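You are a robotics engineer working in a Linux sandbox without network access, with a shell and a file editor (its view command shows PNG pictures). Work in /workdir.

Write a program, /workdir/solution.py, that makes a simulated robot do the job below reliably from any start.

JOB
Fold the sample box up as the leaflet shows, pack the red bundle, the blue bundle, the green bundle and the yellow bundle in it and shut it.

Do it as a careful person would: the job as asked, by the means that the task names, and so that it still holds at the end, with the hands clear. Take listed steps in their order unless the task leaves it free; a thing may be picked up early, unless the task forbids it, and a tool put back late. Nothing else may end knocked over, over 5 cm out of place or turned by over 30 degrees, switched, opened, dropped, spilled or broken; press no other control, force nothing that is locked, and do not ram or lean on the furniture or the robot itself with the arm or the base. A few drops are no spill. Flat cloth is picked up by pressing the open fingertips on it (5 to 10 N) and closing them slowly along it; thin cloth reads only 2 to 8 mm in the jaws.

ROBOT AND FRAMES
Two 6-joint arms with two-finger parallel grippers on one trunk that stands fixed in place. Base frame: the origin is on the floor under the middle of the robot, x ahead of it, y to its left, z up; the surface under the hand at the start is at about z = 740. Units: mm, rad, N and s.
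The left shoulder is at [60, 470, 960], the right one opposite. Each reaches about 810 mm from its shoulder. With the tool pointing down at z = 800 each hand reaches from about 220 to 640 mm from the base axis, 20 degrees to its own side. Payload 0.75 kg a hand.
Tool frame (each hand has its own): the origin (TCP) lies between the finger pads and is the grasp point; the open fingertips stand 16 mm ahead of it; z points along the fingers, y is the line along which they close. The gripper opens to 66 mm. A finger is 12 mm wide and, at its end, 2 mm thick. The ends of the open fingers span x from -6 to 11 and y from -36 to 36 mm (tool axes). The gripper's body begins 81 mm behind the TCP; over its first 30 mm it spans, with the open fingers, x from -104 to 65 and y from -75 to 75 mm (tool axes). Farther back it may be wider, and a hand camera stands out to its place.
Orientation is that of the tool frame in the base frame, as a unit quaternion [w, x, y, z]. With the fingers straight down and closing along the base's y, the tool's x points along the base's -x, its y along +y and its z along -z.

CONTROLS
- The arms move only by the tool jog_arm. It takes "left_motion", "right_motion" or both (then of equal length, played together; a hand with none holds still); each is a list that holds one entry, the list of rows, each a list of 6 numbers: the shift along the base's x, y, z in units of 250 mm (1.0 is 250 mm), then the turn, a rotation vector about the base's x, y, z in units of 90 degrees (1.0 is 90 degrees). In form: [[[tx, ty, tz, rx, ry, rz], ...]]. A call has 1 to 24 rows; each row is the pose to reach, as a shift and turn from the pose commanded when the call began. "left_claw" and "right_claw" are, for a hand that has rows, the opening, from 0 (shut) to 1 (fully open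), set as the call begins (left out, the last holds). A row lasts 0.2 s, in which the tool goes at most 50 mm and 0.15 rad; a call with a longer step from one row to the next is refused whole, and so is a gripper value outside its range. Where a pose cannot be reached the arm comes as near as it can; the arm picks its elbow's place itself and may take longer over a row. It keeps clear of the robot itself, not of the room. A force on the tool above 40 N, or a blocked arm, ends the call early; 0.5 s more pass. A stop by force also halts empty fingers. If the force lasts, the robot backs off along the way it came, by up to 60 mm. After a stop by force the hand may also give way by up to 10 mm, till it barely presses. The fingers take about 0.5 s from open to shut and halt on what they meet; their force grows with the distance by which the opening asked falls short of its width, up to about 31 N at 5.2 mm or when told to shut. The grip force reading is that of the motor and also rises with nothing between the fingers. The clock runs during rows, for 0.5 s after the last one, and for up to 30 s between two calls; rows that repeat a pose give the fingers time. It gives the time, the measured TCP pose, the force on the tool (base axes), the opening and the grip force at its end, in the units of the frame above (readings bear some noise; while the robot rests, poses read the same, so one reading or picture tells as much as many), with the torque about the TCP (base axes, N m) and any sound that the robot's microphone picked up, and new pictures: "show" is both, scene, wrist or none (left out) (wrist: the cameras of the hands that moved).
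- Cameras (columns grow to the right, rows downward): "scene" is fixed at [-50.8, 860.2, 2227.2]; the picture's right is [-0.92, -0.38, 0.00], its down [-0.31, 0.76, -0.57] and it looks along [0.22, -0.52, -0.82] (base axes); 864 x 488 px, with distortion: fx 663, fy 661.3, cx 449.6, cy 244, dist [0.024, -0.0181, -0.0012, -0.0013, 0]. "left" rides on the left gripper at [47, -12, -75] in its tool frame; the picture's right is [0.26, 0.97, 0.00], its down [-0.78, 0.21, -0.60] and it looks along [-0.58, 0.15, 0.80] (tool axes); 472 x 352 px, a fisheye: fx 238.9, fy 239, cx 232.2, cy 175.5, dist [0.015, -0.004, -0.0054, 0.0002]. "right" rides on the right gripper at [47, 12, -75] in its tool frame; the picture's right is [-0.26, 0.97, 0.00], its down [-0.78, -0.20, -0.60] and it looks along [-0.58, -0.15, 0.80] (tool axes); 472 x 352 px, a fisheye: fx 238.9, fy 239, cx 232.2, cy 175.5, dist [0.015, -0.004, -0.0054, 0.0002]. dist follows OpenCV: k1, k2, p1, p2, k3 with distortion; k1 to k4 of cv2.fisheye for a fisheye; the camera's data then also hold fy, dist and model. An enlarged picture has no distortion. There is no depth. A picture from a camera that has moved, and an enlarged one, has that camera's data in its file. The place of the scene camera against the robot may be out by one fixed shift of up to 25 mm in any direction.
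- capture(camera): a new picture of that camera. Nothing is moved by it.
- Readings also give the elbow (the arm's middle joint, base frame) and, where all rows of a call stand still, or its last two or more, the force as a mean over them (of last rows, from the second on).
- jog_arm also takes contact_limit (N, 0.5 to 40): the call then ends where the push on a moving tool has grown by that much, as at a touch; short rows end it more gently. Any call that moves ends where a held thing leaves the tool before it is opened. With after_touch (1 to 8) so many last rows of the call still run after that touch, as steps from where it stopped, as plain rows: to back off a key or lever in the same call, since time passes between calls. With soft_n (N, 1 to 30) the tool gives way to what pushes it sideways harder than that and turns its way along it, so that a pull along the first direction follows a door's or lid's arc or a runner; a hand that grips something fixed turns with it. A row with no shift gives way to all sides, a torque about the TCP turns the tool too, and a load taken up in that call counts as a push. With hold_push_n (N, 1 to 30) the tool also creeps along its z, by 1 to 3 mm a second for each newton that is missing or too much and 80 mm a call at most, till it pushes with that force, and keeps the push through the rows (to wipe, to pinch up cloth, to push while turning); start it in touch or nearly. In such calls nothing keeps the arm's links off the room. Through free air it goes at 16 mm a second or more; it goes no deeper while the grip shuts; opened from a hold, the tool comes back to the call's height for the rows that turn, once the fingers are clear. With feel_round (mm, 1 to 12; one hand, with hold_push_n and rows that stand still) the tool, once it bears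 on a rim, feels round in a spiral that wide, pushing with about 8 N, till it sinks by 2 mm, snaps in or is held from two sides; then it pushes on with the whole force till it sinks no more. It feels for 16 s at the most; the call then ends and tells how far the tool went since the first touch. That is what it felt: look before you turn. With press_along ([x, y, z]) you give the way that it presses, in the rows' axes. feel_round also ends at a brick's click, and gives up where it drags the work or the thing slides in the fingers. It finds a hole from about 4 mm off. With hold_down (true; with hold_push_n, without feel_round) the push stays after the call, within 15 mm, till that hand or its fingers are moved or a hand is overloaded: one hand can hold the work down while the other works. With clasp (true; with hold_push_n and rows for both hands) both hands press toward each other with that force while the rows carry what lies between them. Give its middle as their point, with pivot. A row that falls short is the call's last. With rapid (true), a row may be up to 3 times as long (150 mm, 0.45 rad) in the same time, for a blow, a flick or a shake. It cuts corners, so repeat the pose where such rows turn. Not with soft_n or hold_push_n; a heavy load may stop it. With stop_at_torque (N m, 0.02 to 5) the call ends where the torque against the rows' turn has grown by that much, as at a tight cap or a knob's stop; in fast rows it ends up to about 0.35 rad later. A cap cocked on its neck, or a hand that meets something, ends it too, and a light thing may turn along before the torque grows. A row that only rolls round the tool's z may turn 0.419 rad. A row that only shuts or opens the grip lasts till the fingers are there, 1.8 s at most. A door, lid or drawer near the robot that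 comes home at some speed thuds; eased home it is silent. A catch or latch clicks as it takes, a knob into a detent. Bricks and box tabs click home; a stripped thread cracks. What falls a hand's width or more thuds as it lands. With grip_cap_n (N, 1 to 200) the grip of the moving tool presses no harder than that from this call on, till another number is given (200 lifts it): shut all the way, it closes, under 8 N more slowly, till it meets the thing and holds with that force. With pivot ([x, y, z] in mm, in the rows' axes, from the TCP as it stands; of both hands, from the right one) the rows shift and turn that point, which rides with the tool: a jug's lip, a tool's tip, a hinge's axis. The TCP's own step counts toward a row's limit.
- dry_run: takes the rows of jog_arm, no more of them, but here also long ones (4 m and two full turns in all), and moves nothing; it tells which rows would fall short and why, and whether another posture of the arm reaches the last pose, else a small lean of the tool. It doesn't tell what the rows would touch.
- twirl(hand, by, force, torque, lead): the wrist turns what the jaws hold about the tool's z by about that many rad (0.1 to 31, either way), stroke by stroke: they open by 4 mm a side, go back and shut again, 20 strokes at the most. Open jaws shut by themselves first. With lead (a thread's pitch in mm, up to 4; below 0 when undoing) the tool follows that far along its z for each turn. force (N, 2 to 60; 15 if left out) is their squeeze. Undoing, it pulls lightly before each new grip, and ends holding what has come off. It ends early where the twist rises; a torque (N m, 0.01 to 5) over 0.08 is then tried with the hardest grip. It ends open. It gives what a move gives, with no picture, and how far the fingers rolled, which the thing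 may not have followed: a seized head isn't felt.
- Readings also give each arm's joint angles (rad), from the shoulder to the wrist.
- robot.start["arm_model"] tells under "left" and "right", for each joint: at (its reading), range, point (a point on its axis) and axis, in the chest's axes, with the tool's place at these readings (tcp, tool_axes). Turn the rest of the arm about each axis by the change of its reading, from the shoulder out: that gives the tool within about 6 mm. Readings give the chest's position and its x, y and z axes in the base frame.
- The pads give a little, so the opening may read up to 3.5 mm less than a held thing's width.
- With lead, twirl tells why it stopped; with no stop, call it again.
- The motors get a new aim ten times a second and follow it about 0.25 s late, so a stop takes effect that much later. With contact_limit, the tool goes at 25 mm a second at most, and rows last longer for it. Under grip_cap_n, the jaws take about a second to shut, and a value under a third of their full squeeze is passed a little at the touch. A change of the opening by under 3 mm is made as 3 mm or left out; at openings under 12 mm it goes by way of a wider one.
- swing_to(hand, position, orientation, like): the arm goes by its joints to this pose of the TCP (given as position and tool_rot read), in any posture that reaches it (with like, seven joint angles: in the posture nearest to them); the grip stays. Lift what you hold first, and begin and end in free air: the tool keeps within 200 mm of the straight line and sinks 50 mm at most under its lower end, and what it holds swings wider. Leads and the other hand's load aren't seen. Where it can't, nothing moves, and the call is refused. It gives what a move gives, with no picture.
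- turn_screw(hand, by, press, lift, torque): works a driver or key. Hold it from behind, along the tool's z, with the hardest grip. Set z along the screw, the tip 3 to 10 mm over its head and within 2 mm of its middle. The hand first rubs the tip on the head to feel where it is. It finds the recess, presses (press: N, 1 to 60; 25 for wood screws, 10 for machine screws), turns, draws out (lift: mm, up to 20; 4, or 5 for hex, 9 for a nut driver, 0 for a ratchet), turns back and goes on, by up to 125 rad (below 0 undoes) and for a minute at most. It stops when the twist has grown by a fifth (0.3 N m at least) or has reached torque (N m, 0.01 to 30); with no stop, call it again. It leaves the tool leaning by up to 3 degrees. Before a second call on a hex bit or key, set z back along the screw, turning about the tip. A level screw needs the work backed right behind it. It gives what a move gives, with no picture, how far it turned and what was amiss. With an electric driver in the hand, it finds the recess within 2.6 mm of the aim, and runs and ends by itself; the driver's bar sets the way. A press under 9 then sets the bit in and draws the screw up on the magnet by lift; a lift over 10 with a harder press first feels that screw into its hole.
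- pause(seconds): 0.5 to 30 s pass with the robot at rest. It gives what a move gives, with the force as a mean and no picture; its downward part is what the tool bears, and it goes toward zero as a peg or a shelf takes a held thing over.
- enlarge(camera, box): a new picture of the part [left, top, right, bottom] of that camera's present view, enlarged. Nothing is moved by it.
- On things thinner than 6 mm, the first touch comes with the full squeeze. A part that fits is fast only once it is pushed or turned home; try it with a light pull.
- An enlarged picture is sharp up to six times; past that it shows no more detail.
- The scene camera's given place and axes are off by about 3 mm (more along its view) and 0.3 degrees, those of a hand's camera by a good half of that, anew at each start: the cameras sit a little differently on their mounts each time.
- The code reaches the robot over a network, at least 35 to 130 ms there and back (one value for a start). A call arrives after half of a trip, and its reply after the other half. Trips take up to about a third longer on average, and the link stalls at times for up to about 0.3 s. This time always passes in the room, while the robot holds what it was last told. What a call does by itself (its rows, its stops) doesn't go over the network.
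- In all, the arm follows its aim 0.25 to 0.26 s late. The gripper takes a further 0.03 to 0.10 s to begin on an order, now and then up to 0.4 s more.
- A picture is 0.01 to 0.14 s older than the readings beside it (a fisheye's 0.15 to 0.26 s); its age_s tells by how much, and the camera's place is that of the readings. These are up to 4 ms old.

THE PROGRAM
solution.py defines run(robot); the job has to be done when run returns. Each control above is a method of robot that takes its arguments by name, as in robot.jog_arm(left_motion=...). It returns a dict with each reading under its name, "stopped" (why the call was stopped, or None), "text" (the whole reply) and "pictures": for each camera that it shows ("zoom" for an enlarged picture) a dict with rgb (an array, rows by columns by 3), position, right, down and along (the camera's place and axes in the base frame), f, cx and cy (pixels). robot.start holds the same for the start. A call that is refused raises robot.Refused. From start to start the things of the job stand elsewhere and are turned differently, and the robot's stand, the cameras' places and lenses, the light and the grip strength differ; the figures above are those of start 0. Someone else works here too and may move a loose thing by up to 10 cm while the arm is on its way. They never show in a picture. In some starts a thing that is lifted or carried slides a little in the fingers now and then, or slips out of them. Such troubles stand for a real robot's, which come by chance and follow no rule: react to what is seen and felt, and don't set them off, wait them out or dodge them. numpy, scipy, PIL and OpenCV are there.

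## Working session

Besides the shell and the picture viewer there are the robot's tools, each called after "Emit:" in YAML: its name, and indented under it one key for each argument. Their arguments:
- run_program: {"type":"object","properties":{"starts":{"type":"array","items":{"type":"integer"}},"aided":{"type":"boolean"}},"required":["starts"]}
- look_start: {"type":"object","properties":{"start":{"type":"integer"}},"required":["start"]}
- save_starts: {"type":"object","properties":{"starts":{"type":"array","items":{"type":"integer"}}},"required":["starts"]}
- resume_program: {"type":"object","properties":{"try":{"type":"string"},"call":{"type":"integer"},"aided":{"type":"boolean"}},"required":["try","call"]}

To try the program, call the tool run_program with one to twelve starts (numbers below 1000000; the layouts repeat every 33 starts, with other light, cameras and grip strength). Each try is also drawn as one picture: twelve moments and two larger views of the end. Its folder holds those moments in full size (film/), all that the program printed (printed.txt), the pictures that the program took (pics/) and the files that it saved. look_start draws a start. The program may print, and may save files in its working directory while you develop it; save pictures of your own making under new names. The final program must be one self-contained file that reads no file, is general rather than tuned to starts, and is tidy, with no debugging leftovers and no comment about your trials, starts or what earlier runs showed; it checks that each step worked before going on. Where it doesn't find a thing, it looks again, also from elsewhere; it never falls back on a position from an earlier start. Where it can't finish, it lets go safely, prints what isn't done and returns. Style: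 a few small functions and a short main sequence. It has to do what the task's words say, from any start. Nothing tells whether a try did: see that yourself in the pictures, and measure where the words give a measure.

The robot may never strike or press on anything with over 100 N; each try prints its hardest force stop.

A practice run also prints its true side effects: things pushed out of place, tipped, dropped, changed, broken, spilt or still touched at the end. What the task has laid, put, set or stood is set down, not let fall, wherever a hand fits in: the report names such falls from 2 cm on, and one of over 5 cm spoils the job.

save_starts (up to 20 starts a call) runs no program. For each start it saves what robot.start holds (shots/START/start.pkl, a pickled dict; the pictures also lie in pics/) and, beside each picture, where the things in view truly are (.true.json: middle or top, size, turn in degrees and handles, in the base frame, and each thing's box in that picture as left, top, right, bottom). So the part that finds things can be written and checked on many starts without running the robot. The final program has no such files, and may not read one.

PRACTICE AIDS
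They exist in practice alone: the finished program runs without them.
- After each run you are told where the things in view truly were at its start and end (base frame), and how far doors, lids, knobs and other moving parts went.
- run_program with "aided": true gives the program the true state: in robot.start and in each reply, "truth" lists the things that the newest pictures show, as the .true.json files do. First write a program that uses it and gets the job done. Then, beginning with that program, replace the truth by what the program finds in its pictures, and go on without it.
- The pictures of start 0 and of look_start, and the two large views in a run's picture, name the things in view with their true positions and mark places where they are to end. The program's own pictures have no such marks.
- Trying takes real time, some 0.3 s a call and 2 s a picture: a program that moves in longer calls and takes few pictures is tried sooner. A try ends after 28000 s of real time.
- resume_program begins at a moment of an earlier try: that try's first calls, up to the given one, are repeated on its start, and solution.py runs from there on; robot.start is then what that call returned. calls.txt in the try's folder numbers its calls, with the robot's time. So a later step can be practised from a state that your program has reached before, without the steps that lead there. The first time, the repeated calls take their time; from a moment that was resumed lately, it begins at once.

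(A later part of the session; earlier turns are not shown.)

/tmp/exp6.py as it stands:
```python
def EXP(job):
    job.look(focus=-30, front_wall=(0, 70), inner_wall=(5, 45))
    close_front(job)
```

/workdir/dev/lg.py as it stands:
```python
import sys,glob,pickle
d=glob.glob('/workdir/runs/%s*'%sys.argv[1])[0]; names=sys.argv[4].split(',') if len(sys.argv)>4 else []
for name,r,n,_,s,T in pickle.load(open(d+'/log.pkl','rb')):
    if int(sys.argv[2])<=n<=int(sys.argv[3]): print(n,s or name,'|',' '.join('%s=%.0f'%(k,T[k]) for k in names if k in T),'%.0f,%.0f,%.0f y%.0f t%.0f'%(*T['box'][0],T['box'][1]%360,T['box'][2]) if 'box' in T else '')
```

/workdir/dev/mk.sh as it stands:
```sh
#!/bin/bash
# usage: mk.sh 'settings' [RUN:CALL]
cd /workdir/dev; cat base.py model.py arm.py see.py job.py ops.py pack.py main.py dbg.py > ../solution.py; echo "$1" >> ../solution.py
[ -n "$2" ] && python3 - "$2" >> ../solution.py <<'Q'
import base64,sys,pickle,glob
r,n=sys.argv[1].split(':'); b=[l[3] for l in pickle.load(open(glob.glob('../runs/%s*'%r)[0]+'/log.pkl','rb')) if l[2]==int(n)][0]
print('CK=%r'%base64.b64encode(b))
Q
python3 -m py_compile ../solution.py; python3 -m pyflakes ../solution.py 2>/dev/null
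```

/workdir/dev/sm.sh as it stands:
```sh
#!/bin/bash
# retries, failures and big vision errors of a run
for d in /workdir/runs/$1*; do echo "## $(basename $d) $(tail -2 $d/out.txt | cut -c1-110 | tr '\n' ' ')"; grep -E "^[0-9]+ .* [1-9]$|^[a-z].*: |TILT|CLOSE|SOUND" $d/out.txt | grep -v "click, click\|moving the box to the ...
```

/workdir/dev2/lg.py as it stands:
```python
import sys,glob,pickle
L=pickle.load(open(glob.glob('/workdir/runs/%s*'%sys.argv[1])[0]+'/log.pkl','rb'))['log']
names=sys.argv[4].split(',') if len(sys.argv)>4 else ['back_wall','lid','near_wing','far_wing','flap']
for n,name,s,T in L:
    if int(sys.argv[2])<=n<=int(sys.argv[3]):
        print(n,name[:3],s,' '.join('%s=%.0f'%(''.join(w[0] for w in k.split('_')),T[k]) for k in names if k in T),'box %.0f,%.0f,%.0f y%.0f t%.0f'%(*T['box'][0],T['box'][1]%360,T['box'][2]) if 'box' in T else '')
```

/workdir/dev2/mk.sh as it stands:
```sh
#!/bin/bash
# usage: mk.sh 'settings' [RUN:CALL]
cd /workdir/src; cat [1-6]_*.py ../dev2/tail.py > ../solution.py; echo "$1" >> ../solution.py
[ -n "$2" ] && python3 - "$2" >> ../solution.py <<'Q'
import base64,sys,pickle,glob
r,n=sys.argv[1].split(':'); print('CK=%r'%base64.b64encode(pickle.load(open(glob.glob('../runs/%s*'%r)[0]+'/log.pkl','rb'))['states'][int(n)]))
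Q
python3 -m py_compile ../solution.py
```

```bash
cd /workdir/src; cat 4_fold.py
```

```text
# ---- The hands at the box ------------------------------------------------------------------------

UPRIGHT = vec([0, -1, 0], [-1, 0, 0], [0, 0, -1]).T


def hand(arm, lean=0, turn=0):
    """The axes, in the box's frame, of a hand that leans back toward its own end of the box.
    It closes along x, or along y when turned by 90."""
    return turned(x=arm.end * lean, z=arm.end * turn + 90 - 90 * arm.end) @ UPRIGHT


class Job(Rig):
    """The rig with the box and the bundles. front is the arm at the front wall's end of the box,
    back the one at the lid's end. Poses are given in the box's frame."""

    def __init__(self, robot):
        super().__init__(robot)
        self.box = self.front = self.back = None
        self.bundles, self.views_of_box = {}, []
        self.mat = np.zeros(GRID.shape[:2], bool)  # where bare mat has been seen
        self.reserved = np.zeros(GRID.shape[:2], bool)  # where the work on the box needs room

    def go(self, paths, **options):
        self.move({arm: [self.box.at(*pose) for pose in path] for arm, path in paths.items()}, **options)

    def lead(self, arm, *poses, jaws=None, **options):
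        """Move one hand alone."""
        self.go({arm: poses}, jaws={} if jaws is None else {arm: jaws}, **options)

    def fingertip(self, arm, q):
        return self.box.local(arm.pose(q)[0])

    def steer(self, arm, axes, toward=(0, 0, 0), width=0, corner=True):
        """From now on steer the tip of the finger on that side: its lower corner, or its middle."""
        low = 4.5 * np.clip(10 * axes[2, 0], -1, 1) if corner else 0
        arm.point = vec(2.5 - low, self.box.side * np.sign(axes[:, 1] @ toward) * width / 2, 0)

    def approach(self, poses, jaws, height=100):
        """Bring each hand over its pose, with that opening."""
        self.go({arm: [(vec(*pose[0][:2], height), pose[1])] for arm, pose in poses.items()},
                jaws=jaws, grip_cap_n=200)

    def press(self, arm, point, axes, force=16):
        """Set the fingertips down on a point and keep pressing there."""
        self.holder = arm
        self.lead(arm, (point + 12 * UP, axes), step=25)
        self.lead(arm, (point, axes), (point, axes, -force * UP), step=10)

    def brace(self, arm, pose, jaws, spot, lean=35, spread=50, height=100):
        """Bring a hand over its first pose, and let the other hold the card down at a spot."""
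        holder = self.back if arm is self.front else self.front
        point, axes = vec(*spot, 2 * HALF_CARD), hand(holder, lean)
        self.steer(holder, axes)
        self.approach({arm: pose, holder: (point, axes)}, {arm: jaws, holder: spread}, height)
        self.press(holder, point, axes)

    def look(self, focus=60, guesses=({},), **ranges):
        """Look at the box, most closely at that y, to find its place and creases. The creases named
        may lie anywhere in their ranges; of several guesses at them the best is kept."""
        boxes = [self.box.copy(**angles) for angles in guesses]
        top = max(box.height() for box in boxes)
        x, y = np.clip(self.box.world(vec(0, focus, 0))[:2], (350, -90), (410, 90))
        for arm in self.arms:
            arm.point = np.zeros(3)
        self.rise(self.arms, max(95, top + 35))
        self.unwind()
        views = []
        for aside in (50, -50):
            poses = {arm: [(vec(x + arm.sign * aside, y + arm.sign * 145, TABLE + max(150, top + 70)),
                            turned(x=-arm.sign * 10, z=-arm.sign * 90) @ DOWN)] for arm in self.arms}
            views += self.views(poses, jaws=dict.fromkeys(poses, OPEN), grip_cap_n=200)
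        self.resync()
        found = [track(views, box, ranges) for box in boxes]
        self.box, self.views_of_box = max(found, key=lambda box_and_views: likeness(*box_and_views))


# ---- Folding -------------------------------------------------------------------------------------

DOUBLE_WALL = 'front_wall', 'wall_top', 'inner_wall'
HOLDING_SPOT = (45, 22)  # where the base is held down while the front wall is worked


def sprung_back(angle):
    """Where a crease comes to rest after it has been held at that angle."""
    return 0.65 * (angle - 14.5)


def drag(job, goal, force=12):
    """Slide the box toward a place under two shut fingertips. It lags in turning, so they turn farther."""
    way = job.box.gap_to(goal) * [1, 1, 1.35]
    stages = [Box(job.box.place + u * way, job.box.side) for u in np.linspace(0, 1, 4)]

    def awkwardness(spot):
        overreach = max(max(300 - x, x - 490, 0) for x, _, _ in (stage.world(spot) for stage in stages))
        return overreach + 0.1 * norm(spot[:2] - [0, 230 * (spot[1] > 150)])

    poses, paths = {}, {}
    for arm, rows in ((job.front, [-15]), (job.back, [230, 200, 165])):
        spot = min((vec(x, y, 3) for x in (0, -35, 35, -70, 70) for y in rows), key=awkwardness)
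        poses[arm] = spot, hand(arm, 22)
        shift = stages[-1].world(spot) - stages[0].world(spot)
        push = force * (0.6 * shift / max(norm(shift), 2) - UP)
        paths[arm] = [(*stage.at(*poses[arm])[:2], push) for stage in stages]
        job.steer(arm, hand(arm, 22))
    job.approach(poses, dict.fromkeys(poses, 0))
    job.go({arm: [(spot + 10 * UP, axes)] for arm, (spot, axes) in poses.items()})
    job.go({arm: [pose, (*pose, -force * UP)] for arm, pose in poses.items()}, step=10)
    job.move(paths, step=12)
    job.box.put(stages[-1].place)
    job.go({arm: [(*pose, -force * UP)] for arm, pose in poses.items()})


def pull(job, goal):
    """Take the box by its front wall and slide it to a place."""
    arm = job.front
    astride = (0, -87.5, 30), hand(arm, 0, 90)
    job.steer(arm, astride[1])
    job.approach({arm: astride}, {arm: 34})
    job.lead(arm, astride, step=15)
    job.lead(arm, astride, jaws=0, grip_cap_n=10, hold=4)
    job.box.put(job.box.place + job.box.gap_to(goal))
    job.lead(arm, astride, step=12, hold=1)
    job.lead(arm, astride, jaws=34, hold=2)


class Pinch:
    """A hand that spans a flat panel, from just inside its crease to its edge, and rolls inward."""

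    def __init__(self, arm, panel, along):
        self.arm, self.out, self.depth = arm, outward(panel), DEPTH[panel]
        self.axes = hand(arm, 0, 90 * abs(self.out[1]))
        self.spot = panel_axes({}, panel, along)[0] - 11 * self.out
        self.force, self.most_roll = 13.0, 90

    def pose(self, height, roll=0, load=0, pull=0):
        """The pose of the inner fingertip; at no roll the outer one stands lower, on the mat."""
        angle = np.radians(min(roll, self.most_roll)) - 3.5 / (self.depth + 14)
        axes = rotation(np.cross(self.out, UP) * angle) @ self.axes
        return vec(*self.spot[:2], height), axes, -load * self.force * UP - pull * self.out

    def follow_inner_finger(self, job, width):
        job.steer(self.arm, self.axes, -self.out, width)
        self.spot = job.fingertip(self.arm, self.arm.goal)


def crimp(job, pinches, roll):
    """Start flat panels, one for each hand, so that their edges stay off the mat."""
    def go(*steps, **options):
        job.go({pinch.arm: [pinch.pose(*step) for step in steps] for pinch in pinches}, **options)

    for pinch in pinches:
        job.steer(pinch.arm, pinch.axes, -pinch.out, pinch.depth + 16.7)
    go([70], jaws={pinch.arm: pinch.depth + 16.7 for pinch in pinches}, grip_cap_n=200)
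    go([20], [8], [2.5], [2.5, 0, 1], step=15)
    for pinch in pinches:
        pinch.follow_inner_finger(job, pinch.depth + 9)
    go([2.5, 0, 1], jaws={pinch.arm: pinch.depth - 14 for pinch in pinches}, grip_cap_n=13, hold=4)
    for stage in ((1, 1), (2, 3), (5, 8), (12, 16, 20), (24, 28), (roll,)):
        for pinch in pinches:
            pinch.force = np.clip(pinch.force + 0.6 * (24.5 - pinch.arm.support), 12, 28)
            if stage[0] > 20:
                pinch.follow_inner_finger(job, pinch.arm.width + 3)
        go(*[(2.5, angle, 1, min(angle, 3)) for angle in stage])
        for pinch in pinches:
            if pinch.arm.width < pinch.depth - 8:  # the edge has slipped from the jaws
                pinch.most_roll = min(pinch.most_roll, stage[-1])
    job.pause(3)
    go([2.5, roll / 2, 0.6])
    go([4, roll / 2], [14, roll / 2], jaws={pinch.arm: pinch.arm.width + 12 for pinch in pinches})
    go([70], step=15)


def edge_contact(angles, panel, along, overlap=13):
    """Where a fingertip stands that pushes a panel by its edge, and the push that gives unit torque."""
    crease, way, normal = panel_axes(angles, panel, along)
    depth = DEPTH[panel]
    if normal[2] < 0.11:
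        return crease + (depth - overlap) * way - HALF_CARD * normal, normal / (depth - overlap)
    edge, out = crease + depth * way - HALF_CARD * normal, unit(way * [1, 1, 0])
    push = unit(min(0.3, normal[2]) * UP - out)
    return edge - min(overlap, edge[2] - 4) * (UP + 0.114 * out), push / (depth * max(push @ normal, 0.6))


def push_round(job, arm, panel, along, axes, top, hold_down, torque=200):
    """Push a started panel round its crease to the angle top, hold it there and let it spring back.
    hold_down is given the hand's first pose and opening, and braces the box."""
    def contact(angle, effort=0):
        point, push = edge_contact({panel: angle}, panel, along)
        return point, axes, push * effort

    now = start = job.box.angles[panel]
    angles = np.arange(start - 4, top + 25)
    arc = vec(*[contact(angle)[0] for angle in angles])
    outside = contact(start)[0] + 8 * outward(panel), axes
    job.steer(arm, axes, outward(panel), 40)
    hold_down(outside, 40)
    job.lead(arm, outside, step=15)
    effort = torque
    for stroke in range(22):
        aim = min(now + 16, top)
        job.lead(arm, contact(aim, effort * min(1, (aim - start) / (0.7 * start + 10))), step=8)
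        here = job.fingertip(arm, arm.q)
        now = max(start, angles[norm(arc - here, axis=1).argmin()])
        if now > top - 2.5 or effort >= 2.2 * torque:
            break
        if stroke:
            point, _, push = contact(aim, 1)
            lag = (point - here) @ unit(push)
            most = 2.2 if aim == top else 1.3
            effort = np.clip(effort + 0.25 * lag / norm(push), 0.4 * torque, most * torque)
    job.pause(4)
    easing = np.linspace(effort, -effort, 8).clip(0)
    job.lead(arm, *map(contact, np.linspace(now, 0.45 * now, 8), easing), step=12)
    job.rise([arm])
    job.box.angles[panel] = sprung_back(now)


def fold_side(job, arm, side, top):
    """Stand a side wall up; the base bends its ears outward on the way."""
    spot = -35 * outward(side)[0], 0
    push_round(job, arm, side, 0, hand(arm, 35), top, lambda pose, jaws: job.brace(arm, pose, jaws, spot))
    job.box.angles.update(dict.fromkeys(children(side), -33))


def fold_on_lid(job, panel, along, axes, spot, top):
    """Bend a wing or the flap in. For that the other hand rocks the box back, by a spot on the raised
    lid, until the lid lies on the mat; afterwards it rocks the box forward by its front wall."""
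    arm, holder, holding = job.back, job.front, hand(job.front, 35)
    height, wall = job.box.height() + 25, job.box.angles['back_wall']

    def swung(point, angle):
        crease = vec(0, PANELS['back_wall'].pivot[1], HALF_CARD)
        return crease + turned(x=angle) @ (vec(*point) - crease), holding

    back = [swung((*spot, 2 * HALF_CARD), angle) for angle in np.linspace(wall + 8, 0, 8)]
    forward = [swung((0, -84, 52), angle) for angle in np.linspace(-48, 0, 8)]

    def rock_back(pose, jaws):
        job.steer(holder, holding)
        job.approach({arm: pose, holder: back[0]}, {arm: jaws, holder: 50}, height)
        job.lead(holder, back[0], step=25)
        job.lead(holder, *back[:-1], step=12)
        job.press(holder, *back[-1])

    push_round(job, arm, panel, along, axes, top, rock_back)
    job.rise([arm], height + 30)
    job.lead(holder, *back[::-1], forward[0], step=20)
    job.lead(holder, *forward, step=14, hold=1)


def fold_ear(job, arm, ear, top, torque=80):
    """Bring an ear round from outside with one finger, overbend it with the other, then stand its
    side wall up again."""
    x, y = np.sign(PANELS[ear].pivot)
    start, axes = job.box.angles[ear], hand(arm, 35)

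    def contact(angle, load=0, gap=0):
        crease, way, normal = panel_axes({**job.box.angles, ear: angle}, ear, 110 * x)
        point = crease + 42 * way - (HALF_CARD + 4.5 * abs(normal[1]) + gap) * normal
        return vec(*point[:2], max(point[2], 15)), axes, normal * load * torque / 42

    job.steer(arm, axes, (x, 0, 0), 62, corner=False)
    job.brace(arm, contact(start, gap=9), 62, (-25 * x, -15 * y), lean=30)
    job.lead(arm, contact(start, gap=9), step=15)
    job.lead(arm, *[contact(angle, 1) for angle in np.linspace(start, 92, 10)], step=6)
    job.pause(1.5)
    released = contact(35, gap=5)
    aside, _, height = released[0]
    job.lead(arm, contact(75), contact(55), released, ((aside, 156 * y, height), axes), step=12)

    job.steer(arm, axes, (-x, 0, 0), 62, corner=False)
    job.lead(arm, ((64 * x, 156 * y, height), axes), contact(50, gap=6),
             contact(65, 0.3), contact(80, 0.5), contact(95, 0.6), step=10)
    job.lead(arm, *[contact(angle, 0.7) for angle in np.linspace(105, top, 5)], step=6)
    job.pause(3)
    job.lead(arm, *map(contact, np.linspace(top - 10, 75, 5)), step=10)
    job.rise([arm], 66)

    job.steer(arm, axes, (x, 0, 0), 62, corner=False)
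    upright = (95.5 * x, 45 * y, 36), axes, (-2 * x, 0, 0)
    job.lead(arm, ((122 * x, 45 * y, 66), axes), ((120 * x, 45 * y, 36), axes), upright, upright, step=12)
    job.lead(arm, ((112 * x, 45 * y, 36), axes), step=8)
    job.rise([arm])
    job.box.angles[ear] = sprung_back(top)


def lift_front(job):
    """Raise the front wall by the inner wall's edge."""
    arm, axes = job.front, hand(job.front, 0, 90)

    def contact(bend, effort=0):
        angles = dict(front_wall=np.interp(bend, (17, 45, 135), (0, 5, 86)),
                      wall_top=np.interp(bend, (17, 45), (0, 9)),
                      inner_wall=np.interp(bend, (17, 45), (17, 31)))
        point, push = edge_contact(angles, 'inner_wall', -25)
        return point, hand(arm, np.interp(bend, (100, 135), (0, 10)), 90), push * effort

    edge, bends = contact(17)[0], np.linspace(17, 135, 16)
    job.steer(arm, axes, (0, -1, 0), 56)
    job.brace(arm, (edge, axes), 56, HOLDING_SPOT, spread=30)
    job.lead(arm, (edge - [0, 8, 0], axes), step=15)
    job.lead(arm, (edge, axes, (0, 4, 0)), step=5)
    job.lead(arm, *map(contact, bends, np.interp(bends, (17, 130), (130, 100))), step=8)
    job.pause(3)
    job.lead(arm, *map(contact, range(125, 60, -12)), step=12)
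    job.rise([arm], 110)
    job.box.angles.update(front_wall=46, wall_top=1, inner_wall=19)


def start_roll(job):
    """Push the straight front wall upright, and its upper part over the ears and down inside.
    The wall top has to give before the inner wall's crease, which is the weaker the more it is bent;
    so much the closer to that crease does the finger push, and so much the more does it drag inward."""
    arm, weakness = job.front, np.interp(job.box.angles['inner_wall'], (18, 28), (0, 1))

    def contact(angles, depth, effort=0, lean=0, down=0):
        crease, way, normal = panel_axes(dict(zip(DOUBLE_WALL, angles)), 'inner_wall', -25)
        care = weakness * (depth < 20)
        push = effort * (normal / (depth + 6) + vec(0, care / 26, 0)) - down * UP
        return crease + (depth - 9 * care) * way - 2.5 * normal, hand(arm, lean, 90), push

    point, axes, _ = first = contact([job.box.angles[name] for name in DOUBLE_WALL], 18, 0, 30)
    job.steer(arm, axes, (0, 1, 0), 62)
    job.brace(arm, (point - [0, 45, 0], axes), 62, HOLDING_SPOT, spread=30, height=120)
    job.lead(arm, (point - [0, 30, 0], axes), step=15)
    for stage in ([first, contact((70, 8, 26), 18, 60, 30), contact((86, 10, 30), 18, 90, 25)],
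                  [contact((88, 25, 38), 17, 180, 20), contact((88, 40, 44), 16, 200, 15)],
                  [contact((88, 55, 46), 15, 220, 8), contact((88, 70, 46), 15, 220)],
                  [contact((89, 85, 46), 15, 220)],
                  [contact((89, 85, 46), 28, 200), contact((89, 85, 50), 39, 200)]):
        job.lead(arm, *stage, step=6, hold=3)
    for inner, width, effort in ((52, 50, 200), (55, 38, 200), (60, 30, 0)):
        job.steer(arm, axes, (0, 1, 0), width)
        job.lead(arm, contact((90, 88, inner), 37, effort, down=4), jaws=width, step=8, hold=2)


def restart_roll(job):
    """Push a front wall that has sprung open upright with the outer finger, and its upper part down
    inside with the inner one."""
    arm, start = job.front, job.box.angles['front_wall']

    def contact(angle, force=5, lean=45, depth=38, down=0):
        crease, way, normal = panel_axes(dict(front_wall=angle), 'front_wall', -25)
        return crease + depth * way - 2.5 * normal, hand(arm, lean, 90), force * normal - down * UP

    point, axes, _ = contact(start - 8)
    before = point - 35 * axes[:, 2], axes
    job.steer(arm, axes, (0, -1, 0), OPEN)
    job.brace(arm, before, OPEN, HOLDING_SPOT, spread=30, height=120)
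    job.lead(arm, before, (point, axes), step=15)
    job.lead(arm, *map(contact, np.linspace(start, 90, 5)), step=6, hold=3)
    for width, pose in ((52, contact(90, 3)), (38, contact(90, 3)), (38, contact(90, 3, lean=0, down=3)),
                        (34, contact(90, 2, 0, 26, down=6)), (30, contact(90, 0, 0, 18, down=4))):
        job.steer(arm, axes, (0, -1, 0), width)
        job.lead(arm, pose, jaws=width, step=6, hold=2)


def roll_front(job):
    """Roll the wall top and the inner wall over the ears and pinch the double wall shut."""
    arm, axes = job.front, hand(job.front, 0, 90)
    if job.box.angles['wall_top'] < 30:
        start_roll(job)
    else:
        restart_roll(job)
    job.steer(arm, axes)
    job.lead(arm, ((-25, -79, 15), axes), ((-25, -79, 6), axes, -4 * UP), step=4, hold=1)
    job.lead(arm, ((-25, -79, 6), axes, -10 * UP), hold=3)
    for y in (-86, -88, -90, -92):
        job.lead(arm, ((-25, y, 5), axes, -3 * UP), jaws=0, step=8, hold=12)
        if arm.width < 11:
            break
    job.lead(arm, ((-25, -87, 10), axes), jaws=25 if arm.width < 15 else OPEN, hold=3)
    job.rise([arm], 110)
    job.box.angles.update(front_wall=90, wall_top=72, inner_wall=107)


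def lock_front(job, squeeze):
    """Stroke the double wall downward until its tabs click into their slots, then press its top flat."""
    arm = job.front

    def astride(height, down=0):
        return (-25, -87.5, height), hand(arm, 0, 90), -down * UP

    def on_top(height, down=0):
        return (0, -87.5, height), hand(arm), -down * UP

    job.steer(arm, hand(arm, 0, 90))
    job.approach({arm: astride(26)}, {arm: 34})
    job.lead(arm, astride(26), step=15)
    job.lead(arm, astride(26), jaws=0, grip_cap_n=squeeze, hold=6)
    for height, down in ((24, 8), (20, 14), (14, squeeze + 8), (10, 0)):
        job.lead(arm, astride(height, down), step=4, hold=1)
    job.lead(arm, astride(10), jaws=25, hold=3)
    job.rise([arm], 80)
    job.approach({arm: on_top(60)}, {arm: 60}, 80)
    job.lead(arm, on_top(60), step=15)
    for down in (5, 12, 17, 0):
        job.lead(arm, on_top(52, down), step=8, hold=3)
    job.box.angles.update(front_wall=90, wall_top=90, inner_wall=90)


def lift_lid(job):
    """Slip a finger under the flap and push the lid up until the back wall stands upright."""
    arm, axes = job.back, hand(job.back, 48, 90)

    def contact(angle, force=0, depth=22):
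        angles = dict(job.box.angles, back_wall=min(angle, 88), lid=min(angle / 3, 12) + max(angle - 88, 0))
        crease, way, normal = panel_axes(angles, 'flap', 0)
        point = crease + depth * way - HALF_CARD * normal
        return vec(*point[:2], max(point[2], 3)), axes, force * normal

    start = job.box.angles['back_wall'] - 8
    under = contact(start)[0]
    before = under + [0, 35, 0], axes
    job.steer(arm, axes, (0, 1, 0), 40, corner=False)
    job.brace(arm, before, 40, (-10, -10), height=max(100, job.box.height() + 25))
    job.lead(arm, before, step=15)
    job.lead(arm, (under + [0, 8, 0], axes), step=8)
    job.lead(arm, *[contact(angle, 1) for angle in np.linspace(start + 12, 92, 15)], step=18)
    job.pause(4)
    job.lead(arm, *map(contact, range(85, 20, -10)), step=18)
    job.lead(arm, (contact(25)[0] + [0, 45, 0], axes), step=18)
    job.box.angles.update(back_wall=36, lid=0)


def swing_lid(job):
    """Push the lid over from behind until it is just ajar. The other hand holds the front wall
    down, and then waits before it."""
    arm, holder, holding = job.back, job.front, hand(job.front, 35)

    def contact(angle, force=0, depth=None):
        wall, lean = min(angle - 3, 89), np.interp(angle, (60, 150), (55, 40))
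        crease, way, normal = panel_axes(dict(back_wall=wall, lid=angle - wall), 'lid', 15)
        depth = depth or np.interp(angle, (120, 160), (155, 125))
        gap = max(0, (173 - depth) * np.tan(np.radians(109 - lean - angle))) if angle < 80 else 0
        push = force * normal * (angle > 50)
        return crease + depth * way - (HALF_CARD + gap) * normal, hand(arm, lean), push

    start = max(18, job.box.angles['back_wall'] + job.box.angles['lid'] - 25)
    point, axes, _ = contact(start, depth=200)
    job.steer(holder, holding)
    arm.point = vec(-2, 0, 0)
    job.go({arm: [((15, point[1], job.box.height() + 50), axes)], holder: [((-35, -88, 110), holding)]},
           jaws={arm: 50, holder: 40}, grip_cap_n=200)
    job.press(holder, vec(-35, -88, 52), holding, force=10)
    job.lead(arm, (point, axes), contact(start), step=20)
    job.lead(arm, *[contact(angle, 1.5) for angle in np.linspace(start + 7, 130, 14)], step=18)
    job.lead(holder, ((-35, -88, 54), holding), ((-35, -100, 62), holding), ((-20, -150, 100), holding),
             ((0, -140, 130), hand(holder, 48, 90)), step=20)
    job.lead(arm, *[contact(angle, 1.5) for angle in range(137, 158, 5)], step=15)


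def tuck_flap(job, bend=109):
    """Take the lid's front edge between open fingers, bend the flap in while the other hand backs
    the box, and roll the hand upright to press the lid home."""
    arm, backer, axes = job.front, job.back, hand(job.front, 48, 90)
    rest = np.clip(job.box.angles['flap'] - 4, 55, 65)

    def contact(ajar, part, force=0, gap=0):
        angles = dict(back_wall=90, lid=90 - ajar, flap=rest + part * (bend - rest))
        crease, way, normal = panel_axes(angles, 'flap', 0)
        return crease + (24 + 2 * part) * way - (HALF_CARD + gap) * normal, axes, force * normal

    def behind(y=93, z=42, force=0):
        return (0, y, z), hand(backer, 50), (0, -force, 0)

    job.steer(arm, axes, -UP, 43, corner=False)
    job.lead(arm, contact(22, 0, gap=22), jaws=43)
    job.lead(arm, contact(22, 0, force=1), step=8)
    job.lead(backer, behind(-10, 135), behind(60, 130), behind(115, 80), behind(110), step=25)
    job.lead(backer, behind(force=0.7), step=8)
    extra = 0
    for ajar, part, width in ((21, 0.3, 43), (20, 0.55, 38), (19, 0.75, 34), (18, 0.9, 30), (17, 1, 30),
                              (16, 1, 30), (14, 1, 30), (12, 1, 30), (10.5, 1, 30)):
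        force = np.clip(1 + part + extra, 0, 6)
        pose = contact(ajar, part, force)
        job.steer(arm, axes, -UP, width, corner=False)
        job.go({arm: [pose], backer: [behind(force=force)]}, jaws={arm: width}, step=5, hold=1)
        shift = job.fingertip(backer, backer.q)[1] - 93
        lag = pose[0][1] + shift - job.fingertip(arm, arm.q)[1]
        if lag > 7:
            raise Failed('the flap does not give')
        extra += 0.12 * lag
    rolling = [((0, y + shift, z), hand(arm, lean, 90), -down * UP) for y, z, lean, down in (
        (-82, 57, 38, 0), (-85, 56, 25, 0), (-88, 55, 10, 1), (-88, 52, 0, 2), (-88, 52, 0, 7))]
    job.go({arm: rolling, backer: [behind(force=1)]}, jaws={arm: 34}, step=6, hold=8)
    job.lead(backer, behind(110), behind(130, 130), step=10)
    hold_lid(job, shift - 88)


def hold_lid(job, y):
    """Keep the lid's front edge down while the back wall, no longer backed, eases out."""
    arm, axes = job.front, hand(job.front, 0, 90)
    job.lead(arm, ((0, y, 52), axes, -11 * UP), hold=22)
    if job.fingertip(arm, arm.q)[2] > 57:
        raise Failed('the lid does not go home')
    job.lead(arm, ((0, y, 54), axes), ((0, y, 130), axes), step=10)
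    job.box.angles.update(back_wall=88, lid=93, flap=87)
```

```bash
cd /workdir/src; cat 6_main.py; cat ../dev2/tail.py; ls ../runs | tail -20
```

```text
# ---- The steps of the job ------------------------------------------------------------------------

STATIONS = {'far edges': (375, 50), 'tray': (400, 50), 'lid': (395, 150), 'packing': (388, 8)}


def station_place(job, station):
    """Where the box stands for a kind of work, so that both hands reach it well."""
    x, y = STATIONS[station]
    return vec(x, job.box.side * y, np.pi if job.box.side > 0 else 0)


def achieve(job, what, done, action, station=None, tries=4, **looking):
    """Do an action, with the box at a station, and look at the result, until it is done.
    The action is told how often it has been tried."""
    for tried in range(tries):
        if done():
            return
        if station:
            move_box(job, station)
        try:
            action(tried)
            job.look(**looking)
        except Failed as why:
            print(f'Trouble in trying to {what}: {why}')
            job.let_go()
            job.look(**looking)
    if not done():
        raise Failed(f'could not {what}')


def bend_past(job, panel, least, action, station, **looking):
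    """Work on a panel until it rests at more than the least angle."""
    what = f"fold the {panel.replace('_', ' ')}"
    achieve(job, what, lambda: job.box.angles[panel] > least, action, station, **looking)


def move_box(job, station):
    goal, slide = station_place(job, station), pull if job.box.angles['back_wall'] > 10 else drag
    achieve(job, 'slide the box into place', lambda: norm(job.box.gap_to(goal) * [1, 0.6, 200]) < 12,
            lambda _: slide(job, goal), tries=8)


def find_blank(job):
    for arm in job.arms:
        job.swing(arm, vec(350, arm.sign * 200, TABLE + 260), DOWN)
    for ahead in (0, 30, -30):
        place = calibrate(job, ahead)
        if place is not None:
            job.box = Box(place, -1 if np.cos(place[2]) > 0 else 1)
            job.front, job.back = job.arms[::job.box.side]
            job.front.end, job.back.end = 1, -1
            return
    raise Failed('the flat blank was not found')


def clear_bundles(job):
    """Find the bundles and set aside those that lie where the blank has to go."""
    survey(job, BANDS)
    way = job.box.gap_to(station_place(job, 'far edges'))
    places = [job.box.place + u * way for u in (0.35, 0.7, 1)]
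    places += [station_place(job, 'tray'), station_place(job, 'packing')]
    job.reserved = widened(np.any([shadow(Box(place)) for place in places], 0), 68)
    for colour in sorted(BANDS, key=lambda band: -abs(job.bundles[band].xy[1])):
        achieve(job, f'set the {colour} bundle aside',
                lambda: not job.reserved[norm(GRID - job.bundles[colour].xy, axis=2) < CELL].all(),
                lambda _: park(job, colour))
    job.look()


def start_creases(job):
    """Raise the outer panels' edges off the mat, so that a fingertip gets behind them.
    Less will do for the inner wall, whose crease should not be weakened by a needless repeat."""
    for station, roll, pair in (('far edges', 42, dict(far_side=-65, far_wing=265)),
                                ('tray', 42, dict(near_side=-55, near_wing=245)),
                                ('tray', 40, dict(inner_wall=0, flap=0))):
        def still_flat():
            return [Pinch(arm, panel, pair[panel]) for arm, panel in zip((job.front, job.back), pair)
                    if job.box.angles[panel] < (9 if panel == 'inner_wall' else 13)]

        achieve(job, 'start the creases', lambda: not still_flat(), lambda _: crimp(job, still_flat(), roll),
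                station, **dict.fromkeys(pair, (0, 40)))


def fold_sides(job):
    for side, arm in (('far_side', job.front), ('near_side', job.back)):
        ranges = {side: (5, 115), **dict.fromkeys(children(side), (-60, 20))}
        bend_past(job, side, 87, lambda tried: fold_side(job, arm, side, 156 + 5 * min(tried, 2)), 'tray',
                  focus=0, **ranges)


def fold_ear_pair(job, end, least):
    arm, top = (job.front, 148) if end == 'front' else (job.back, 157)
    for ear in (f'far_{end}_ear', f'near_{end}_ear'):
        bend_past(job, ear, least, lambda tried: fold_ear(job, arm, ear, top + 3 * tried), 'tray',
                  focus=0, **{ear: (-50, 110)})


def fold_ears(job):
    """Fold the ears in; the back ones a little farther, or the back wall would jam under them."""
    fold_ear_pair(job, 'front', 72)
    fold_ear_pair(job, 'back', 82)


def close_front(job):
    """Raise the front wall and roll it over until both tabs have clicked."""
    bend_past(job, 'front_wall', 30, lambda _: lift_front(job), 'tray',
              focus=-30, front_wall=(0, 70), inner_wall=(5, 45))
    clicks = job.clicks
    guesses = [dict(zip(DOUBLE_WALL, angles)) for angles in ((46, 1, 19), (50, 55, 35), (90, 72, 107))]
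    bend_past(job, 'front_wall', 80, lambda _: roll_front(job), 'tray',
              focus=-30, guesses=guesses, front_wall=(20, 92))
    achieve(job, 'click the tabs home', lambda: job.clicks >= clicks + 2 and job.box.angles['wall_top'] > 80,
            lambda tried: lock_front(job, 11 + 3 * tried), 'tray',
            focus=-30, far_back_ear=(50, 110), near_back_ear=(50, 110))


def lift_back(job):
    bend_past(job, 'back_wall', 22, lambda _: lift_lid(job), 'lid', tries=2, focus=160, back_wall=(0, 70))


def raise_back(job):
    """Raise the back wall once the back ears are well in; if it jams, fold them farther."""
    fold_ear_pair(job, 'back', 82)
    try:
        lift_back(job)
    except Failed:
        fold_ear_pair(job, 'back', 87)
        lift_back(job)


def fold_lid_edges(job):
    """Bend the wings and the flap in, and see that the back wall has stayed up."""
    def fold_wing(tried):
        fold_on_lid(job, wing, 240, hand(job.back, 35), (-35 * outward(wing)[0], 225), 163 + 3 * tried)

    def fold_flap(tried):
        fold_on_lid(job, 'flap', 0, hand(job.back, 0, 90), (0, 182), 106 + 6 * tried)

    for wing in ('far_wing', 'near_wing'):
        bend_past(job, wing, 89, fold_wing, 'lid', focus=160, back_wall=(0, 70), **{wing: (5, 120)})
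    bend_past(job, 'flap', 55, fold_flap, 'lid', focus=160, back_wall=(0, 70), flap=(5, 100))
    lift_back(job)


def pack(job):
    move_box(job, 'packing')
    job.reserved = widened(shadow(job.box) > 0, 75)
    for colour in BANDS:
        achieve(job, f'pack the {colour} bundle', lambda: colour in packed(job),
                lambda _: put_in_box(job, colour), focus=0)


def shut(job):
    """Shut the lid and see that it stays down."""
    pressed_home = False

    def angle():
        return job.box.angles['back_wall'] + job.box.angles['lid']

    def close_lid(_):
        nonlocal pressed_home
        pressed_home = False
        if angle() < 150:
            swing_lid(job)
        tuck_flap(job)
        pressed_home = True

    guesses = dict(back_wall=51, lid=48, flap=62), dict(back_wall=88, lid=93, flap=87)
    achieve(job, 'shut the lid', lambda: pressed_home and angle() > 168, close_lid,
            focus=0, guesses=guesses, back_wall=(25, 91), lid=(0, 100))


STEPS = {
    'find the blank': find_blank,
    'clear room for it': clear_bundles,
    'start its creases': start_creases,
    'fold the sides up': fold_sides,
    'fold the ears in': fold_ears,
    'roll the front wall over': close_front,
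    'raise the back wall': raise_back,
    'fold the wings and the flap in': fold_lid_edges,
    'pack the bundles': pack,
    'shut the box': shut,
}


def run(robot):
    job = Job(robot)
    for number, step in enumerate(STEPS.values()):
        try:
            step(job)
        except Failed as why:
            job.let_go()
            print(f"Stopped: {why}. Not done: {', '.join(list(STEPS)[number:])}.")
            return
    print('The box is folded, packed and shut.')


import builtins, pickle, base64, zlib, traceback
np.set_printoptions(precision=1, suppress=True, linewidth=200)
def print(*a):
    with open('out.txt','a') as f: builtins.print(*a,file=f)
SHORT={'right side':'near_side','left side':'far_side','right front ear':'near_front_ear','left front ear':'far_front_ear','right back ear':'near_back_ear','left back ear':'far_back_ear','front wall':'front_wall','wall top':'wall_top','inner wall':'inner_wall','back wall':'back_wall','lid':'lid','right lid wing':'near_wing','left lid wing':'far_wing','lid flap':'flap'}
NCALL=[0]; LOG=[]; STATES={}; FIRST=0; LAST=99; CK=None; EXP=None
def truth(job):
    T={}
    for t in job.reply.get('truth',[]):
        if t['name']=='sample box': T['box']=(t['centre'],t['yaw'],t['tilt'])
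        n=SHORT.get(t['name'][11:])
        if n and job.box and job.box.side<0: n=n.replace('near','X').replace('far','near').replace('X','far')
        if n: T[n]=t['now']; T[n+'@']=t['centre']
    return T
def state(g):
    d={k:v for k,v in vars(g).items() if k not in('robot','reply','views_of_box','arms','front','back','box','holder')}
    d['bundles']={k:tuple(v) for k,v in g.bundles.items()}
    return zlib.compress(pickle.dumps(dict(d=d,arms=[vars(a) for a in g.arms],box=vars(g.box),n=NCALL[0])))
def restore(robot):
    S=pickle.loads(zlib.decompress(base64.b64decode(CK))); g=Job.__new__(Job); vars(g).update(S['d']); g.holder=None; g.jolted=True; g.robot=robot; g.arms=[]; g.views_of_box=[]
    g.bundles={k:Bundle(*v) for k,v in g.bundles.items()}
    for v in S['arms']: a=Arm.__new__(Arm); vars(a).update(v); g.arms.append(a)
    g.box=Box.__new__(Box); vars(g.box).update(S['box']); g.front,g.back=g.arms[::g.box.side]; g.read(robot.start); NCALL[0]=S['n']
    return g
PARTS=[((-25,25),(-75,75),(-115,-90)),((40,62),(-35,35),(-108,-88)),((-117,-45),(-21,21),(-152,-112)),((-30,30),(-40,40),(-215,-115)),((-12,15),(-45,45),(-90,-45))]
PTS=np.array([[x,y,z] for b in PARTS for x in np.linspace(*b[0],4) for y in np.linspace(*b[1],7) for z in np.linspace(*b[2],4)])
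def clearance(g):
    F=[]
    for a in g.arms:
        p,R=a.pose(a.q); F.append((p-R@a.point,R))
    best=1e9
    for (p,R),(q,Q) in(F,F[::-1]):
        X=(PTS@R.T+p-q)@Q
        for b in PARTS:
            b=np.array(b); best=min(best,norm(X-np.clip(X,b[:,0],b[:,1]),axis=1).min())
    return best
_call=Rig.call
def _c(self,name,**k):
    err=None
    try: _call(self,name,**k)
    except Failed as e: err=e
    r=self.reply; NCALL[0]+=1; s=''
    if self.box and name=='jog_arm':
        for a in self.arms:
            if a.name+'_motion' in k:
                p=a.pose(a.q)[0]; B=self.box.axes
                s+='%s %.0f,%.0f,%.0f e %.0f,%.0f,%.0f F %.0f,%.0f,%.0f w%.0f  '%(a.name[0],*self.box.local(p),*((p-a.pose(a.goal)[0])@B),*(vec(*r[a.name+'_contact_force'])@B),a.width)
        if clearance(self)<5: print('   CLOSE',NCALL[0],round(clearance(self)))
    LOG.append((NCALL[0],name,s,truth(self)))
    snd=[l for l in r.get('text','').split('\n') if l.startswith('heard')]
    if snd: print('   SOUND',NCALL[0],snd)
    if err: raise err
Rig.call=_c
_look=Job.look; LOOKS=[]
def _l(job,focus=60,guesses=({},),**ranges):
    before=job.box.copy()
    _look(job,focus,guesses,**ranges)
    box=job.box; T={}
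    for l in LOG[-3:]: T.update(l[3])
    s='   look %d %.0f,%.0f,%.1f'%(NCALL[0],*box.place[:2],np.degrees(box.place[2])%360)
    if 'box' in T: s+=' d(%.1f,%.1f,%.1f)'%(*(box.place[:2]-T['box'][0][:2]),(np.degrees(box.place[2])-T['box'][1]+180)%360-180)+(' TILT %d'%T['box'][2] if T['box'][2]>1 else '')
    for n in CREASES:
        if n in ranges or abs(T.get(n,box.angles[n])-box.angles[n])>6: s+=' %s=%.0f'%(n,box.angles[n])+('/%.0f'%T[n] if n in T else '')
    print(s); STATES[NCALL[0]]=state(job)
Job.look=_l
def run(robot):
    job=restore(robot) if CK else Job(robot)
    try:
        if CK: job.look()
        if EXP: return EXP(job)
        for name,step in list(STEPS.items())[FIRST:LAST]:
            print('STEP',name,NCALL[0]); step(job)
        builtins.print('ok',NCALL[0])
    except Failed as why:
        job.let_go(); print('FAILED',why); builtins.print('FAILED',why)
    except Exception:
        builtins.print(traceback.format_exc())
    finally:
        pickle.dump(dict(log=LOG,states=STATES),open('log.pkl','wb'))
084_start1060
084_start1061
084_start1062
084_start1063
084_start1066
084_start1078
084_start1150
085_start1066
086_start1066
087_start1066
088_start1066
089_start1066
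090_start1066
091_start1066
092_start1066
093_start1066
094_start1066
095_start1066
096_start1066
097_start1066
```

```bash
cd /workdir/dev2; ./mk.sh "$(cat /tmp/exp6.py)" 085:251; cat sm.sh; tail -5 ../runs/094_start1066/calls.txt | cut -c1-200; sed -n 279,281p ../runs/094_start1066/calls.txt | cut -c1-200; cat ../runs/094_start1066/out.txt
```

```text
#!/bin/bash
for d in /workdir/runs/$1_*; do echo "== $(basename $d): $(cat $d/printed.txt | tail -1 | cut -c1-100)"; sed -n "/STEP $2/,/STEP $3/p" $d/out.txt | grep -v '^STEP' | sed -E 's/^ +look ([0-9]+) [^ ]+ (d\([^)]*\))?/\1/; s/back_wall/bw/g; s/front_wall/fw/g; s/_wing/W/g; s/inner_wall/iw/g; s/wall_top/wt/g; s/ [a-z]+_[a-z]+_ear=[^ ]+//g; s/Trouble in trying to //; s/\(the readings.*//; s/; the commanded.*//; s/heard: //' | tr '\n' '|' ; echo; done
302 657.5 s jog_arm
303 659.2 s jog_arm
304 662.6 s jog_arm
305 664.0 s jog_arm
306 666.2 s jog_arm
279 612.5 s jog_arm
280 613.6 s jog_arm
281 615.6 s jog_arm
   look 256 403,50,179.4 d(-5.1,3.8,-0.6) inner_wall=23/30
   look 259 402,51,179.5 d(-5.6,4.6,-0.5) front_wall=44/43 inner_wall=29/30
```

Emit:
resume_program:
  try: "094_start1066"
  call: 279
  aided: true

```text
start 1066: the program ran to its end; ended at 717 s after 47 calls; force stops 0; side effects: none; picture: runs/098_start1066/film.png
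truly, at the start (base frame, mm): sample box middle [443.0, 116.0, 741.0], turned -179.0 degrees; bundle middle [328.0, 359.0, 752.0], turned 4.0 degrees; sample box inside top [443.0, 114.0, 743.0], turned -179.0 degrees; bundle middle [439.0, 422.0, 752.0], turned 55.0 degrees; bundle middle [312.0, -268.0, 752.0], turned -19.0 degrees; bundle middle [539.0, -316.0, 752.0], turned 130.0 degrees; sample box right lid wing middle [338.0, -117.0, 741.0], turned to 0.0 degrees (shut 90.0, open 0.0); sample box right back ear middle [325.0, -3.0, 741.0], turned to 0.0 degrees (shut 90.0, open 0.0); sample box lid middle [449.0, -111.0, 741.0], turned to 0.0 degrees (shut 90.0, open 0.0); sample box back wall middle [446.0, 0.0, 741.0], turned to -0.0 degrees (shut 90.0, open 0.0); sample box lid flap middle [452.0, -218.0, 741.0], turned to 0.0 degrees (shut 90.0, open 0.0); sample box right front ear middle [320.0, 231.0, 741.0], turned to -0.0 degrees (shut 90.0, open 0.0); sample box front wall middle [441.0, 232.0, 741.0], turned to -0.0 degrees (shut 90.0, open 0.0); sample box wall top middle [440.0, 260.0, 741.0], turned to -0.0 degrees (shut 90.0, open 0.0); sample box inner wall middle [439.0, 288.0, 741.0], turned to 0.0 degrees (shut 90.0, open 0.0); sample box right side middle [322.0, 113.0, 741.0], turned to 0.0 degrees (shut 90.0, open 0.0)
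truly, at the end (base frame, mm): sample box middle [406.0, 49.0, 742.0], turned -180.0 degrees; bundle middle [328.0, 359.0, 752.0], turned 4.0 degrees; sample box inside top [406.0, 47.0, 743.0], turned -180.0 degrees; bundle middle [439.0, 422.0, 752.0], turned 55.0 degrees; bundle middle [277.0, -410.0, 752.0], turned 2.0 degrees; bundle middle [539.0, -399.0, 752.0], turned -179.0 degrees; sample box left back ear middle [475.0, -38.0, 766.0], turned to 91.3 degrees (shut 90.0, open 0.0); sample box wall top middle [405.0, 137.0, 791.0], turned to 88.7 degrees (shut 90.0, open 0.0); sample box front wall middle [405.0, 141.0, 766.0], turned to 89.4 degrees (shut 90.0, open 0.0); sample box back wall middle [407.0, -67.0, 742.0], turned to -0.0 degrees (shut 90.0, open 0.0); sample box inner wall middle [405.0, 134.0, 767.0], turned to 90.5 degrees (shut 90.0, open 0.0); sample box right back ear middle [337.0, -38.0, 766.0], turned to 92.9 degrees (shut 90.0, open 0.0); sample box left side middle [502.0, 49.0, 766.0], turned to 90.0 degrees (shut 90.0, open 0.0); sample box left lid wing middle [517.0, -181.0, 748.0], turned to 18.8 degrees (shut 90.0, open 0.0); sample box lid middle [407.0, -178.0, 741.0], turned to 0.0 degrees (shut 90.0, open 0.0); sample box right side middle [309.0, 48.0, 766.0], turned to 90.0 degrees (shut 90.0, open 0.0)
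truly, parts that move: sample box right lid wing turns from 90 (shut) to 0 (open) degrees: 0 at the start, 0 to 15.9 on the way, 15.9 at the end; sample box right back ear turns from 90 (shut) to 0 (open) degrees: 0 at the start, 0 to 93.2 on the way, 92.9 at the end; sample box lid turns from 90 (shut) to 0 (open) degrees: 0 at the start, 0 to 0 on the way, 0 at the end; sample box back wall turns from 90 (shut) to 0 (open) degrees: -0 at the start, -0 to 0.1 on the way, -0 at the end; sample box lid flap turns from 90 (shut) to 0 (open) degrees: 0 at the start, 0 to 0 on the way, 0 at the end; sample box right front ear turns from 90 (shut) to 0 (open) degrees: -0 at the start, -0 to 100.7 on the way, 89.6 at the end; sample box front wall turns from 90 (shut) to 0 (open) degrees: -0 at the start, -0 to 91 on the way, 89.4 at the end; sample box wall top turns from 90 (shut) to 0 (open) degrees: -0 at the start, -0 to 96.8 on the way, 88.7 at the end
```

```bash
cd /workdir/dev2; cat ../runs/098_start1066/out.txt; python3 lg.py 098 256 300 front_wall,wall_top,inner_wall | cut -c1-170; head -3 ../runs/092_start1066/out.txt; cat ../runs/092_start1066/calls.txt | sed -n 250,253p
```

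```text
   look 256 403,50,179.4 d(-5.1,3.8,-0.6) inner_wall=23/30
   look 259 402,50,179.5 d(-5.8,4.4,-0.5) front_wall=44/43 inner_wall=29/30
   look 280 401,53,180.3 d(-5.7,4.4,-0.7) front_wall=88/90 wall_top=54/77 inner_wall=34/102
   SOUND 285 ['heard: click, click']
   look 298 401,53,180.1 d(-5.4,4.4,0.1) near_back_ear=91/93 far_back_ear=90/91
256 swi  fw=43 wt=1 iw=30 box 408,46,742 y180 t0
257 jog l 55,-84,159 e -0,0,-0 F -10,7,-1 w66  r -48,206,157 e -0,1,-2 F -11,-8,-2 w66   fw=43 wt=1 iw=30 box 408,46,742 y180 t0
258 jog l -48,-176,158 e 0,-1,-1 F 12,-6,-3 w66  r 48,114,159 e -1,-2,-0 F 5,7,-0 w66   fw=43 wt=1 iw=30 box 408,46,742 y180 t0
259 jog l 51,-174,159 e 0,1,-1 F -10,5,-2 w66  r -52,116,157 e -1,2,-2 F 12,12,-2 w66   fw=43 wt=1 iw=30 box 408,46,742 y180 t0
260 jog l -24,-181,118 e 1,1,-2 F -3,1,4 w62  r 45,24,117 e 0,2,-3 F -8,-11,-3 w30   fw=43 wt=1 iw=30 box 408,46,742 y180 t0
261 jog r 46,25,15 e 1,3,-0 F 5,8,5 w30   fw=43 wt=1 iw=30 box 408,46,742 y180 t0
262 jog r 45,23,1 e 0,1,-2 F -2,2,21 w30   fw=43 wt=1 iw=30 box 407,46,741 y180 t0
263 jog l -23,-168,47 e 2,-2,-1 F 9,-4,4 w62   fw=43 wt=1 iw=30 box 408,46,741 y180 t0
264 jog l -18,-84,64 e 7,7,-2 F 10,-11,4 w61   fw=90 wt=7 iw=38 box 408,46,741 y180 t0
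265 jog l -18,-74,57 e 7,8,-3 F 5,-12,9 w61   fw=91 wt=37 iw=52 box 408,46,741 y180 t0
266 jog l -19,-72,50 e 6,8,-3 F 6,-7,11 w62   fw=91 wt=64 iw=52 box 408,46,741 y180 t0
267 jog l -19,-72,46 e 6,7,-3 F 1,-0,10 w62   fw=90 wt=72 iw=51 box 408,46,741 y180 t0
268 jog l -26,-63,21 e -1,-7,-4 F 8,-7,5 w62   fw=88 wt=94 iw=54 box 408,46,741 y180 t0
269 jog l -25,-69,15 e -0,-10,-9 F 6,-3,6 w51   fw=89 wt=97 iw=61 box 407,47,741 y180 t0
270 jog l -24,-70,15 e 1,-10,-8 F 7,-4,5 w38   fw=89 wt=96 iw=64 box 407,48,741 y180 t0
271 jog l -22,-66,15 e 3,-3,-6 F 9,-9,5 w30   fw=88 wt=96 iw=56 box 407,48,741 y180 t0
272 jog l -22,-78,4 e 3,1,-2 F 2,-1,8 w33   fw=88 wt=94 iw=56 box 406,49,741 y181 t0
273 jog l -22,-78,4 e 3,1,-2 F -2,1,16 w33   fw=88 wt=94 iw=56 box 406,49,741 y181 t0
274 jog l -22,-88,4 e 3,-2,-1 F -3,3,-0 w13   fw=89 wt=71 iw=104 box 407,49,741 y181 t0
275 jog l -21,-89,3 e 4,-1,-2 F -5,5,2 w10   fw=90 wt=69 iw=109 box 407,49,741 y181 t0
276 jog l -24,-90,7 e 1,-3,-3 F 1,-2,-5 w25   fw=90 wt=76 iw=103 box 407,49,741 y181 t0
277 jog l -25,-90,108 e -0,-3,-2 F 0,-1,-5 w25   fw=90 wt=77 iw=102 box 407,49,741 y181 t0
278 jog l -28,-89,120 e -1,-2,-2 F 1,-1,-6 w25  r 47,16,120 e 2,-0,-2 F -0,-0,-6 w30   fw=90 wt=77 iw=102 box 407,49,742 y181 t0
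279 jog l -45,-177,153 e 3,-2,-4 F -7,4,-4 w66  r 48,115,156 e -1,-0,-1 F 0,-0,-5 w66   fw=90 wt=77 iw=102 box 407,49,742 y181 t0
280 jog l 51,-174,157 e 0,0,0 F -10,5,-2 w66  r -52,115,156 e -1,1,-1 F 12,11,-1 w66   fw=90 wt=77 iw=102 box 407,49,742 y181 t0
281 jog l -25,-89,99 e 0,-1,-1 F 10,-10,-0 w34   fw=90 wt=77 iw=102 box 407,49,742 y181 t0
282 jog l -24,-88,26 e 1,-1,-0 F -2,1,3 w34   fw=90 wt=77 iw=102 box 407,49,742 y181 t0
283 jog l -24,-89,24 e 1,-1,-2 F 1,-1,4 w9   fw=90 wt=78 iw=102 box 407,51,742 y181 t0
284 jog l -24,-89,23 e 1,-2,-1 F -2,1,15 w9   fw=90 wt=78 iw=102 box 407,51,742 y181 t0
285 jog l -20,-91,11 e 5,-3,-9 F -1,1,13 w9   fw=90 wt=81 iw=99 box 406,52,742 y181 t0
286 jog l -19,-91,3 e 6,-3,-11 F -3,2,19 w9   fw=90 wt=82 iw=99 box 405,53,741 y181 t0
287 jog l -20,-90,3 e 5,-3,-7 F -2,-0,1 w9   fw=90 wt=82 iw=99 box 406,52,742 y181 t0
288 jog l -21,-90,4 e 4,-3,-6 F 3,-3,1 w25   fw=90 wt=82 iw=98 box 406,49,742 y180 t0
289 jog l -24,-88,77 e 1,-0,-3 F 0,-2,-6 w25   fw=90 wt=82 iw=98 box 406,49,742 y180 t0
290 jog l -1,-90,76 e -1,-2,-4 F -10,9,-3 w60   fw=90 wt=82 iw=98 box 406,49,742 y180 t0
291 jog l -2,-89,59 e -2,-1,-1 F -2,2,3 w60   fw=90 wt=82 iw=98 box 406,49,742 y180 t0
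292 jog l -1,-89,53 e -1,-1,1 F -1,-0,14 w60   fw=90 wt=82 iw=97 box 406,49,741 y180 t0
293 jog l -1,-89,52 e -1,-1,0 F -3,2,22 w60   fw=90 wt=86 iw=93 box 406,49,742 y180 t0
294 jog l -1,-89,52 e -1,-1,0 F -2,-1,26 w60   fw=90 wt=88 iw=91 box 406,49,742 y180 t0
295 jog l -1,-88,53 e -1,-1,1 F -4,2,7 w60   fw=90 wt=89 iw=90 box 406,49,742 y180 t0
296 jog l -0,-87,93 e -0,-2,-2 F -1,-1,-6 w60  r -53,119,155 e -3,1,-2 F 2,2,0 w66   fw=89 wt=89 iw=90 box 406,49,742 y180 t0
297 jog l -50,-176,148 e 1,-1,-2 F -10,6,-1 w66  r 51,114,148 e 0,-1,-2 F -9,-10,-2 w66   fw=89 wt=89 iw=90 box 406,49,742 y180 t0
298 jog l 50,-175,150 e 1,-0,-0 F -9,5,-1 w66  r -50,118,151 e -1,2,1 F 12,11,-2 w66   fw=89 wt=89 iw=90 box 406,49,742 y180 t0
   look 256 399,49,180.3 d(-4.3,3.6,-0.7)
   look 259 398,49,180.3 d(-4.9,4.3,-0.7) front_wall=48/48 inner_wall=22/18
   SOUND 276 ['heard: click, click']
250 554.8 s jog_arm
251 556.6 s jog_arm
252 557.7 s jog_arm
253 559.7 s jog_arm
```

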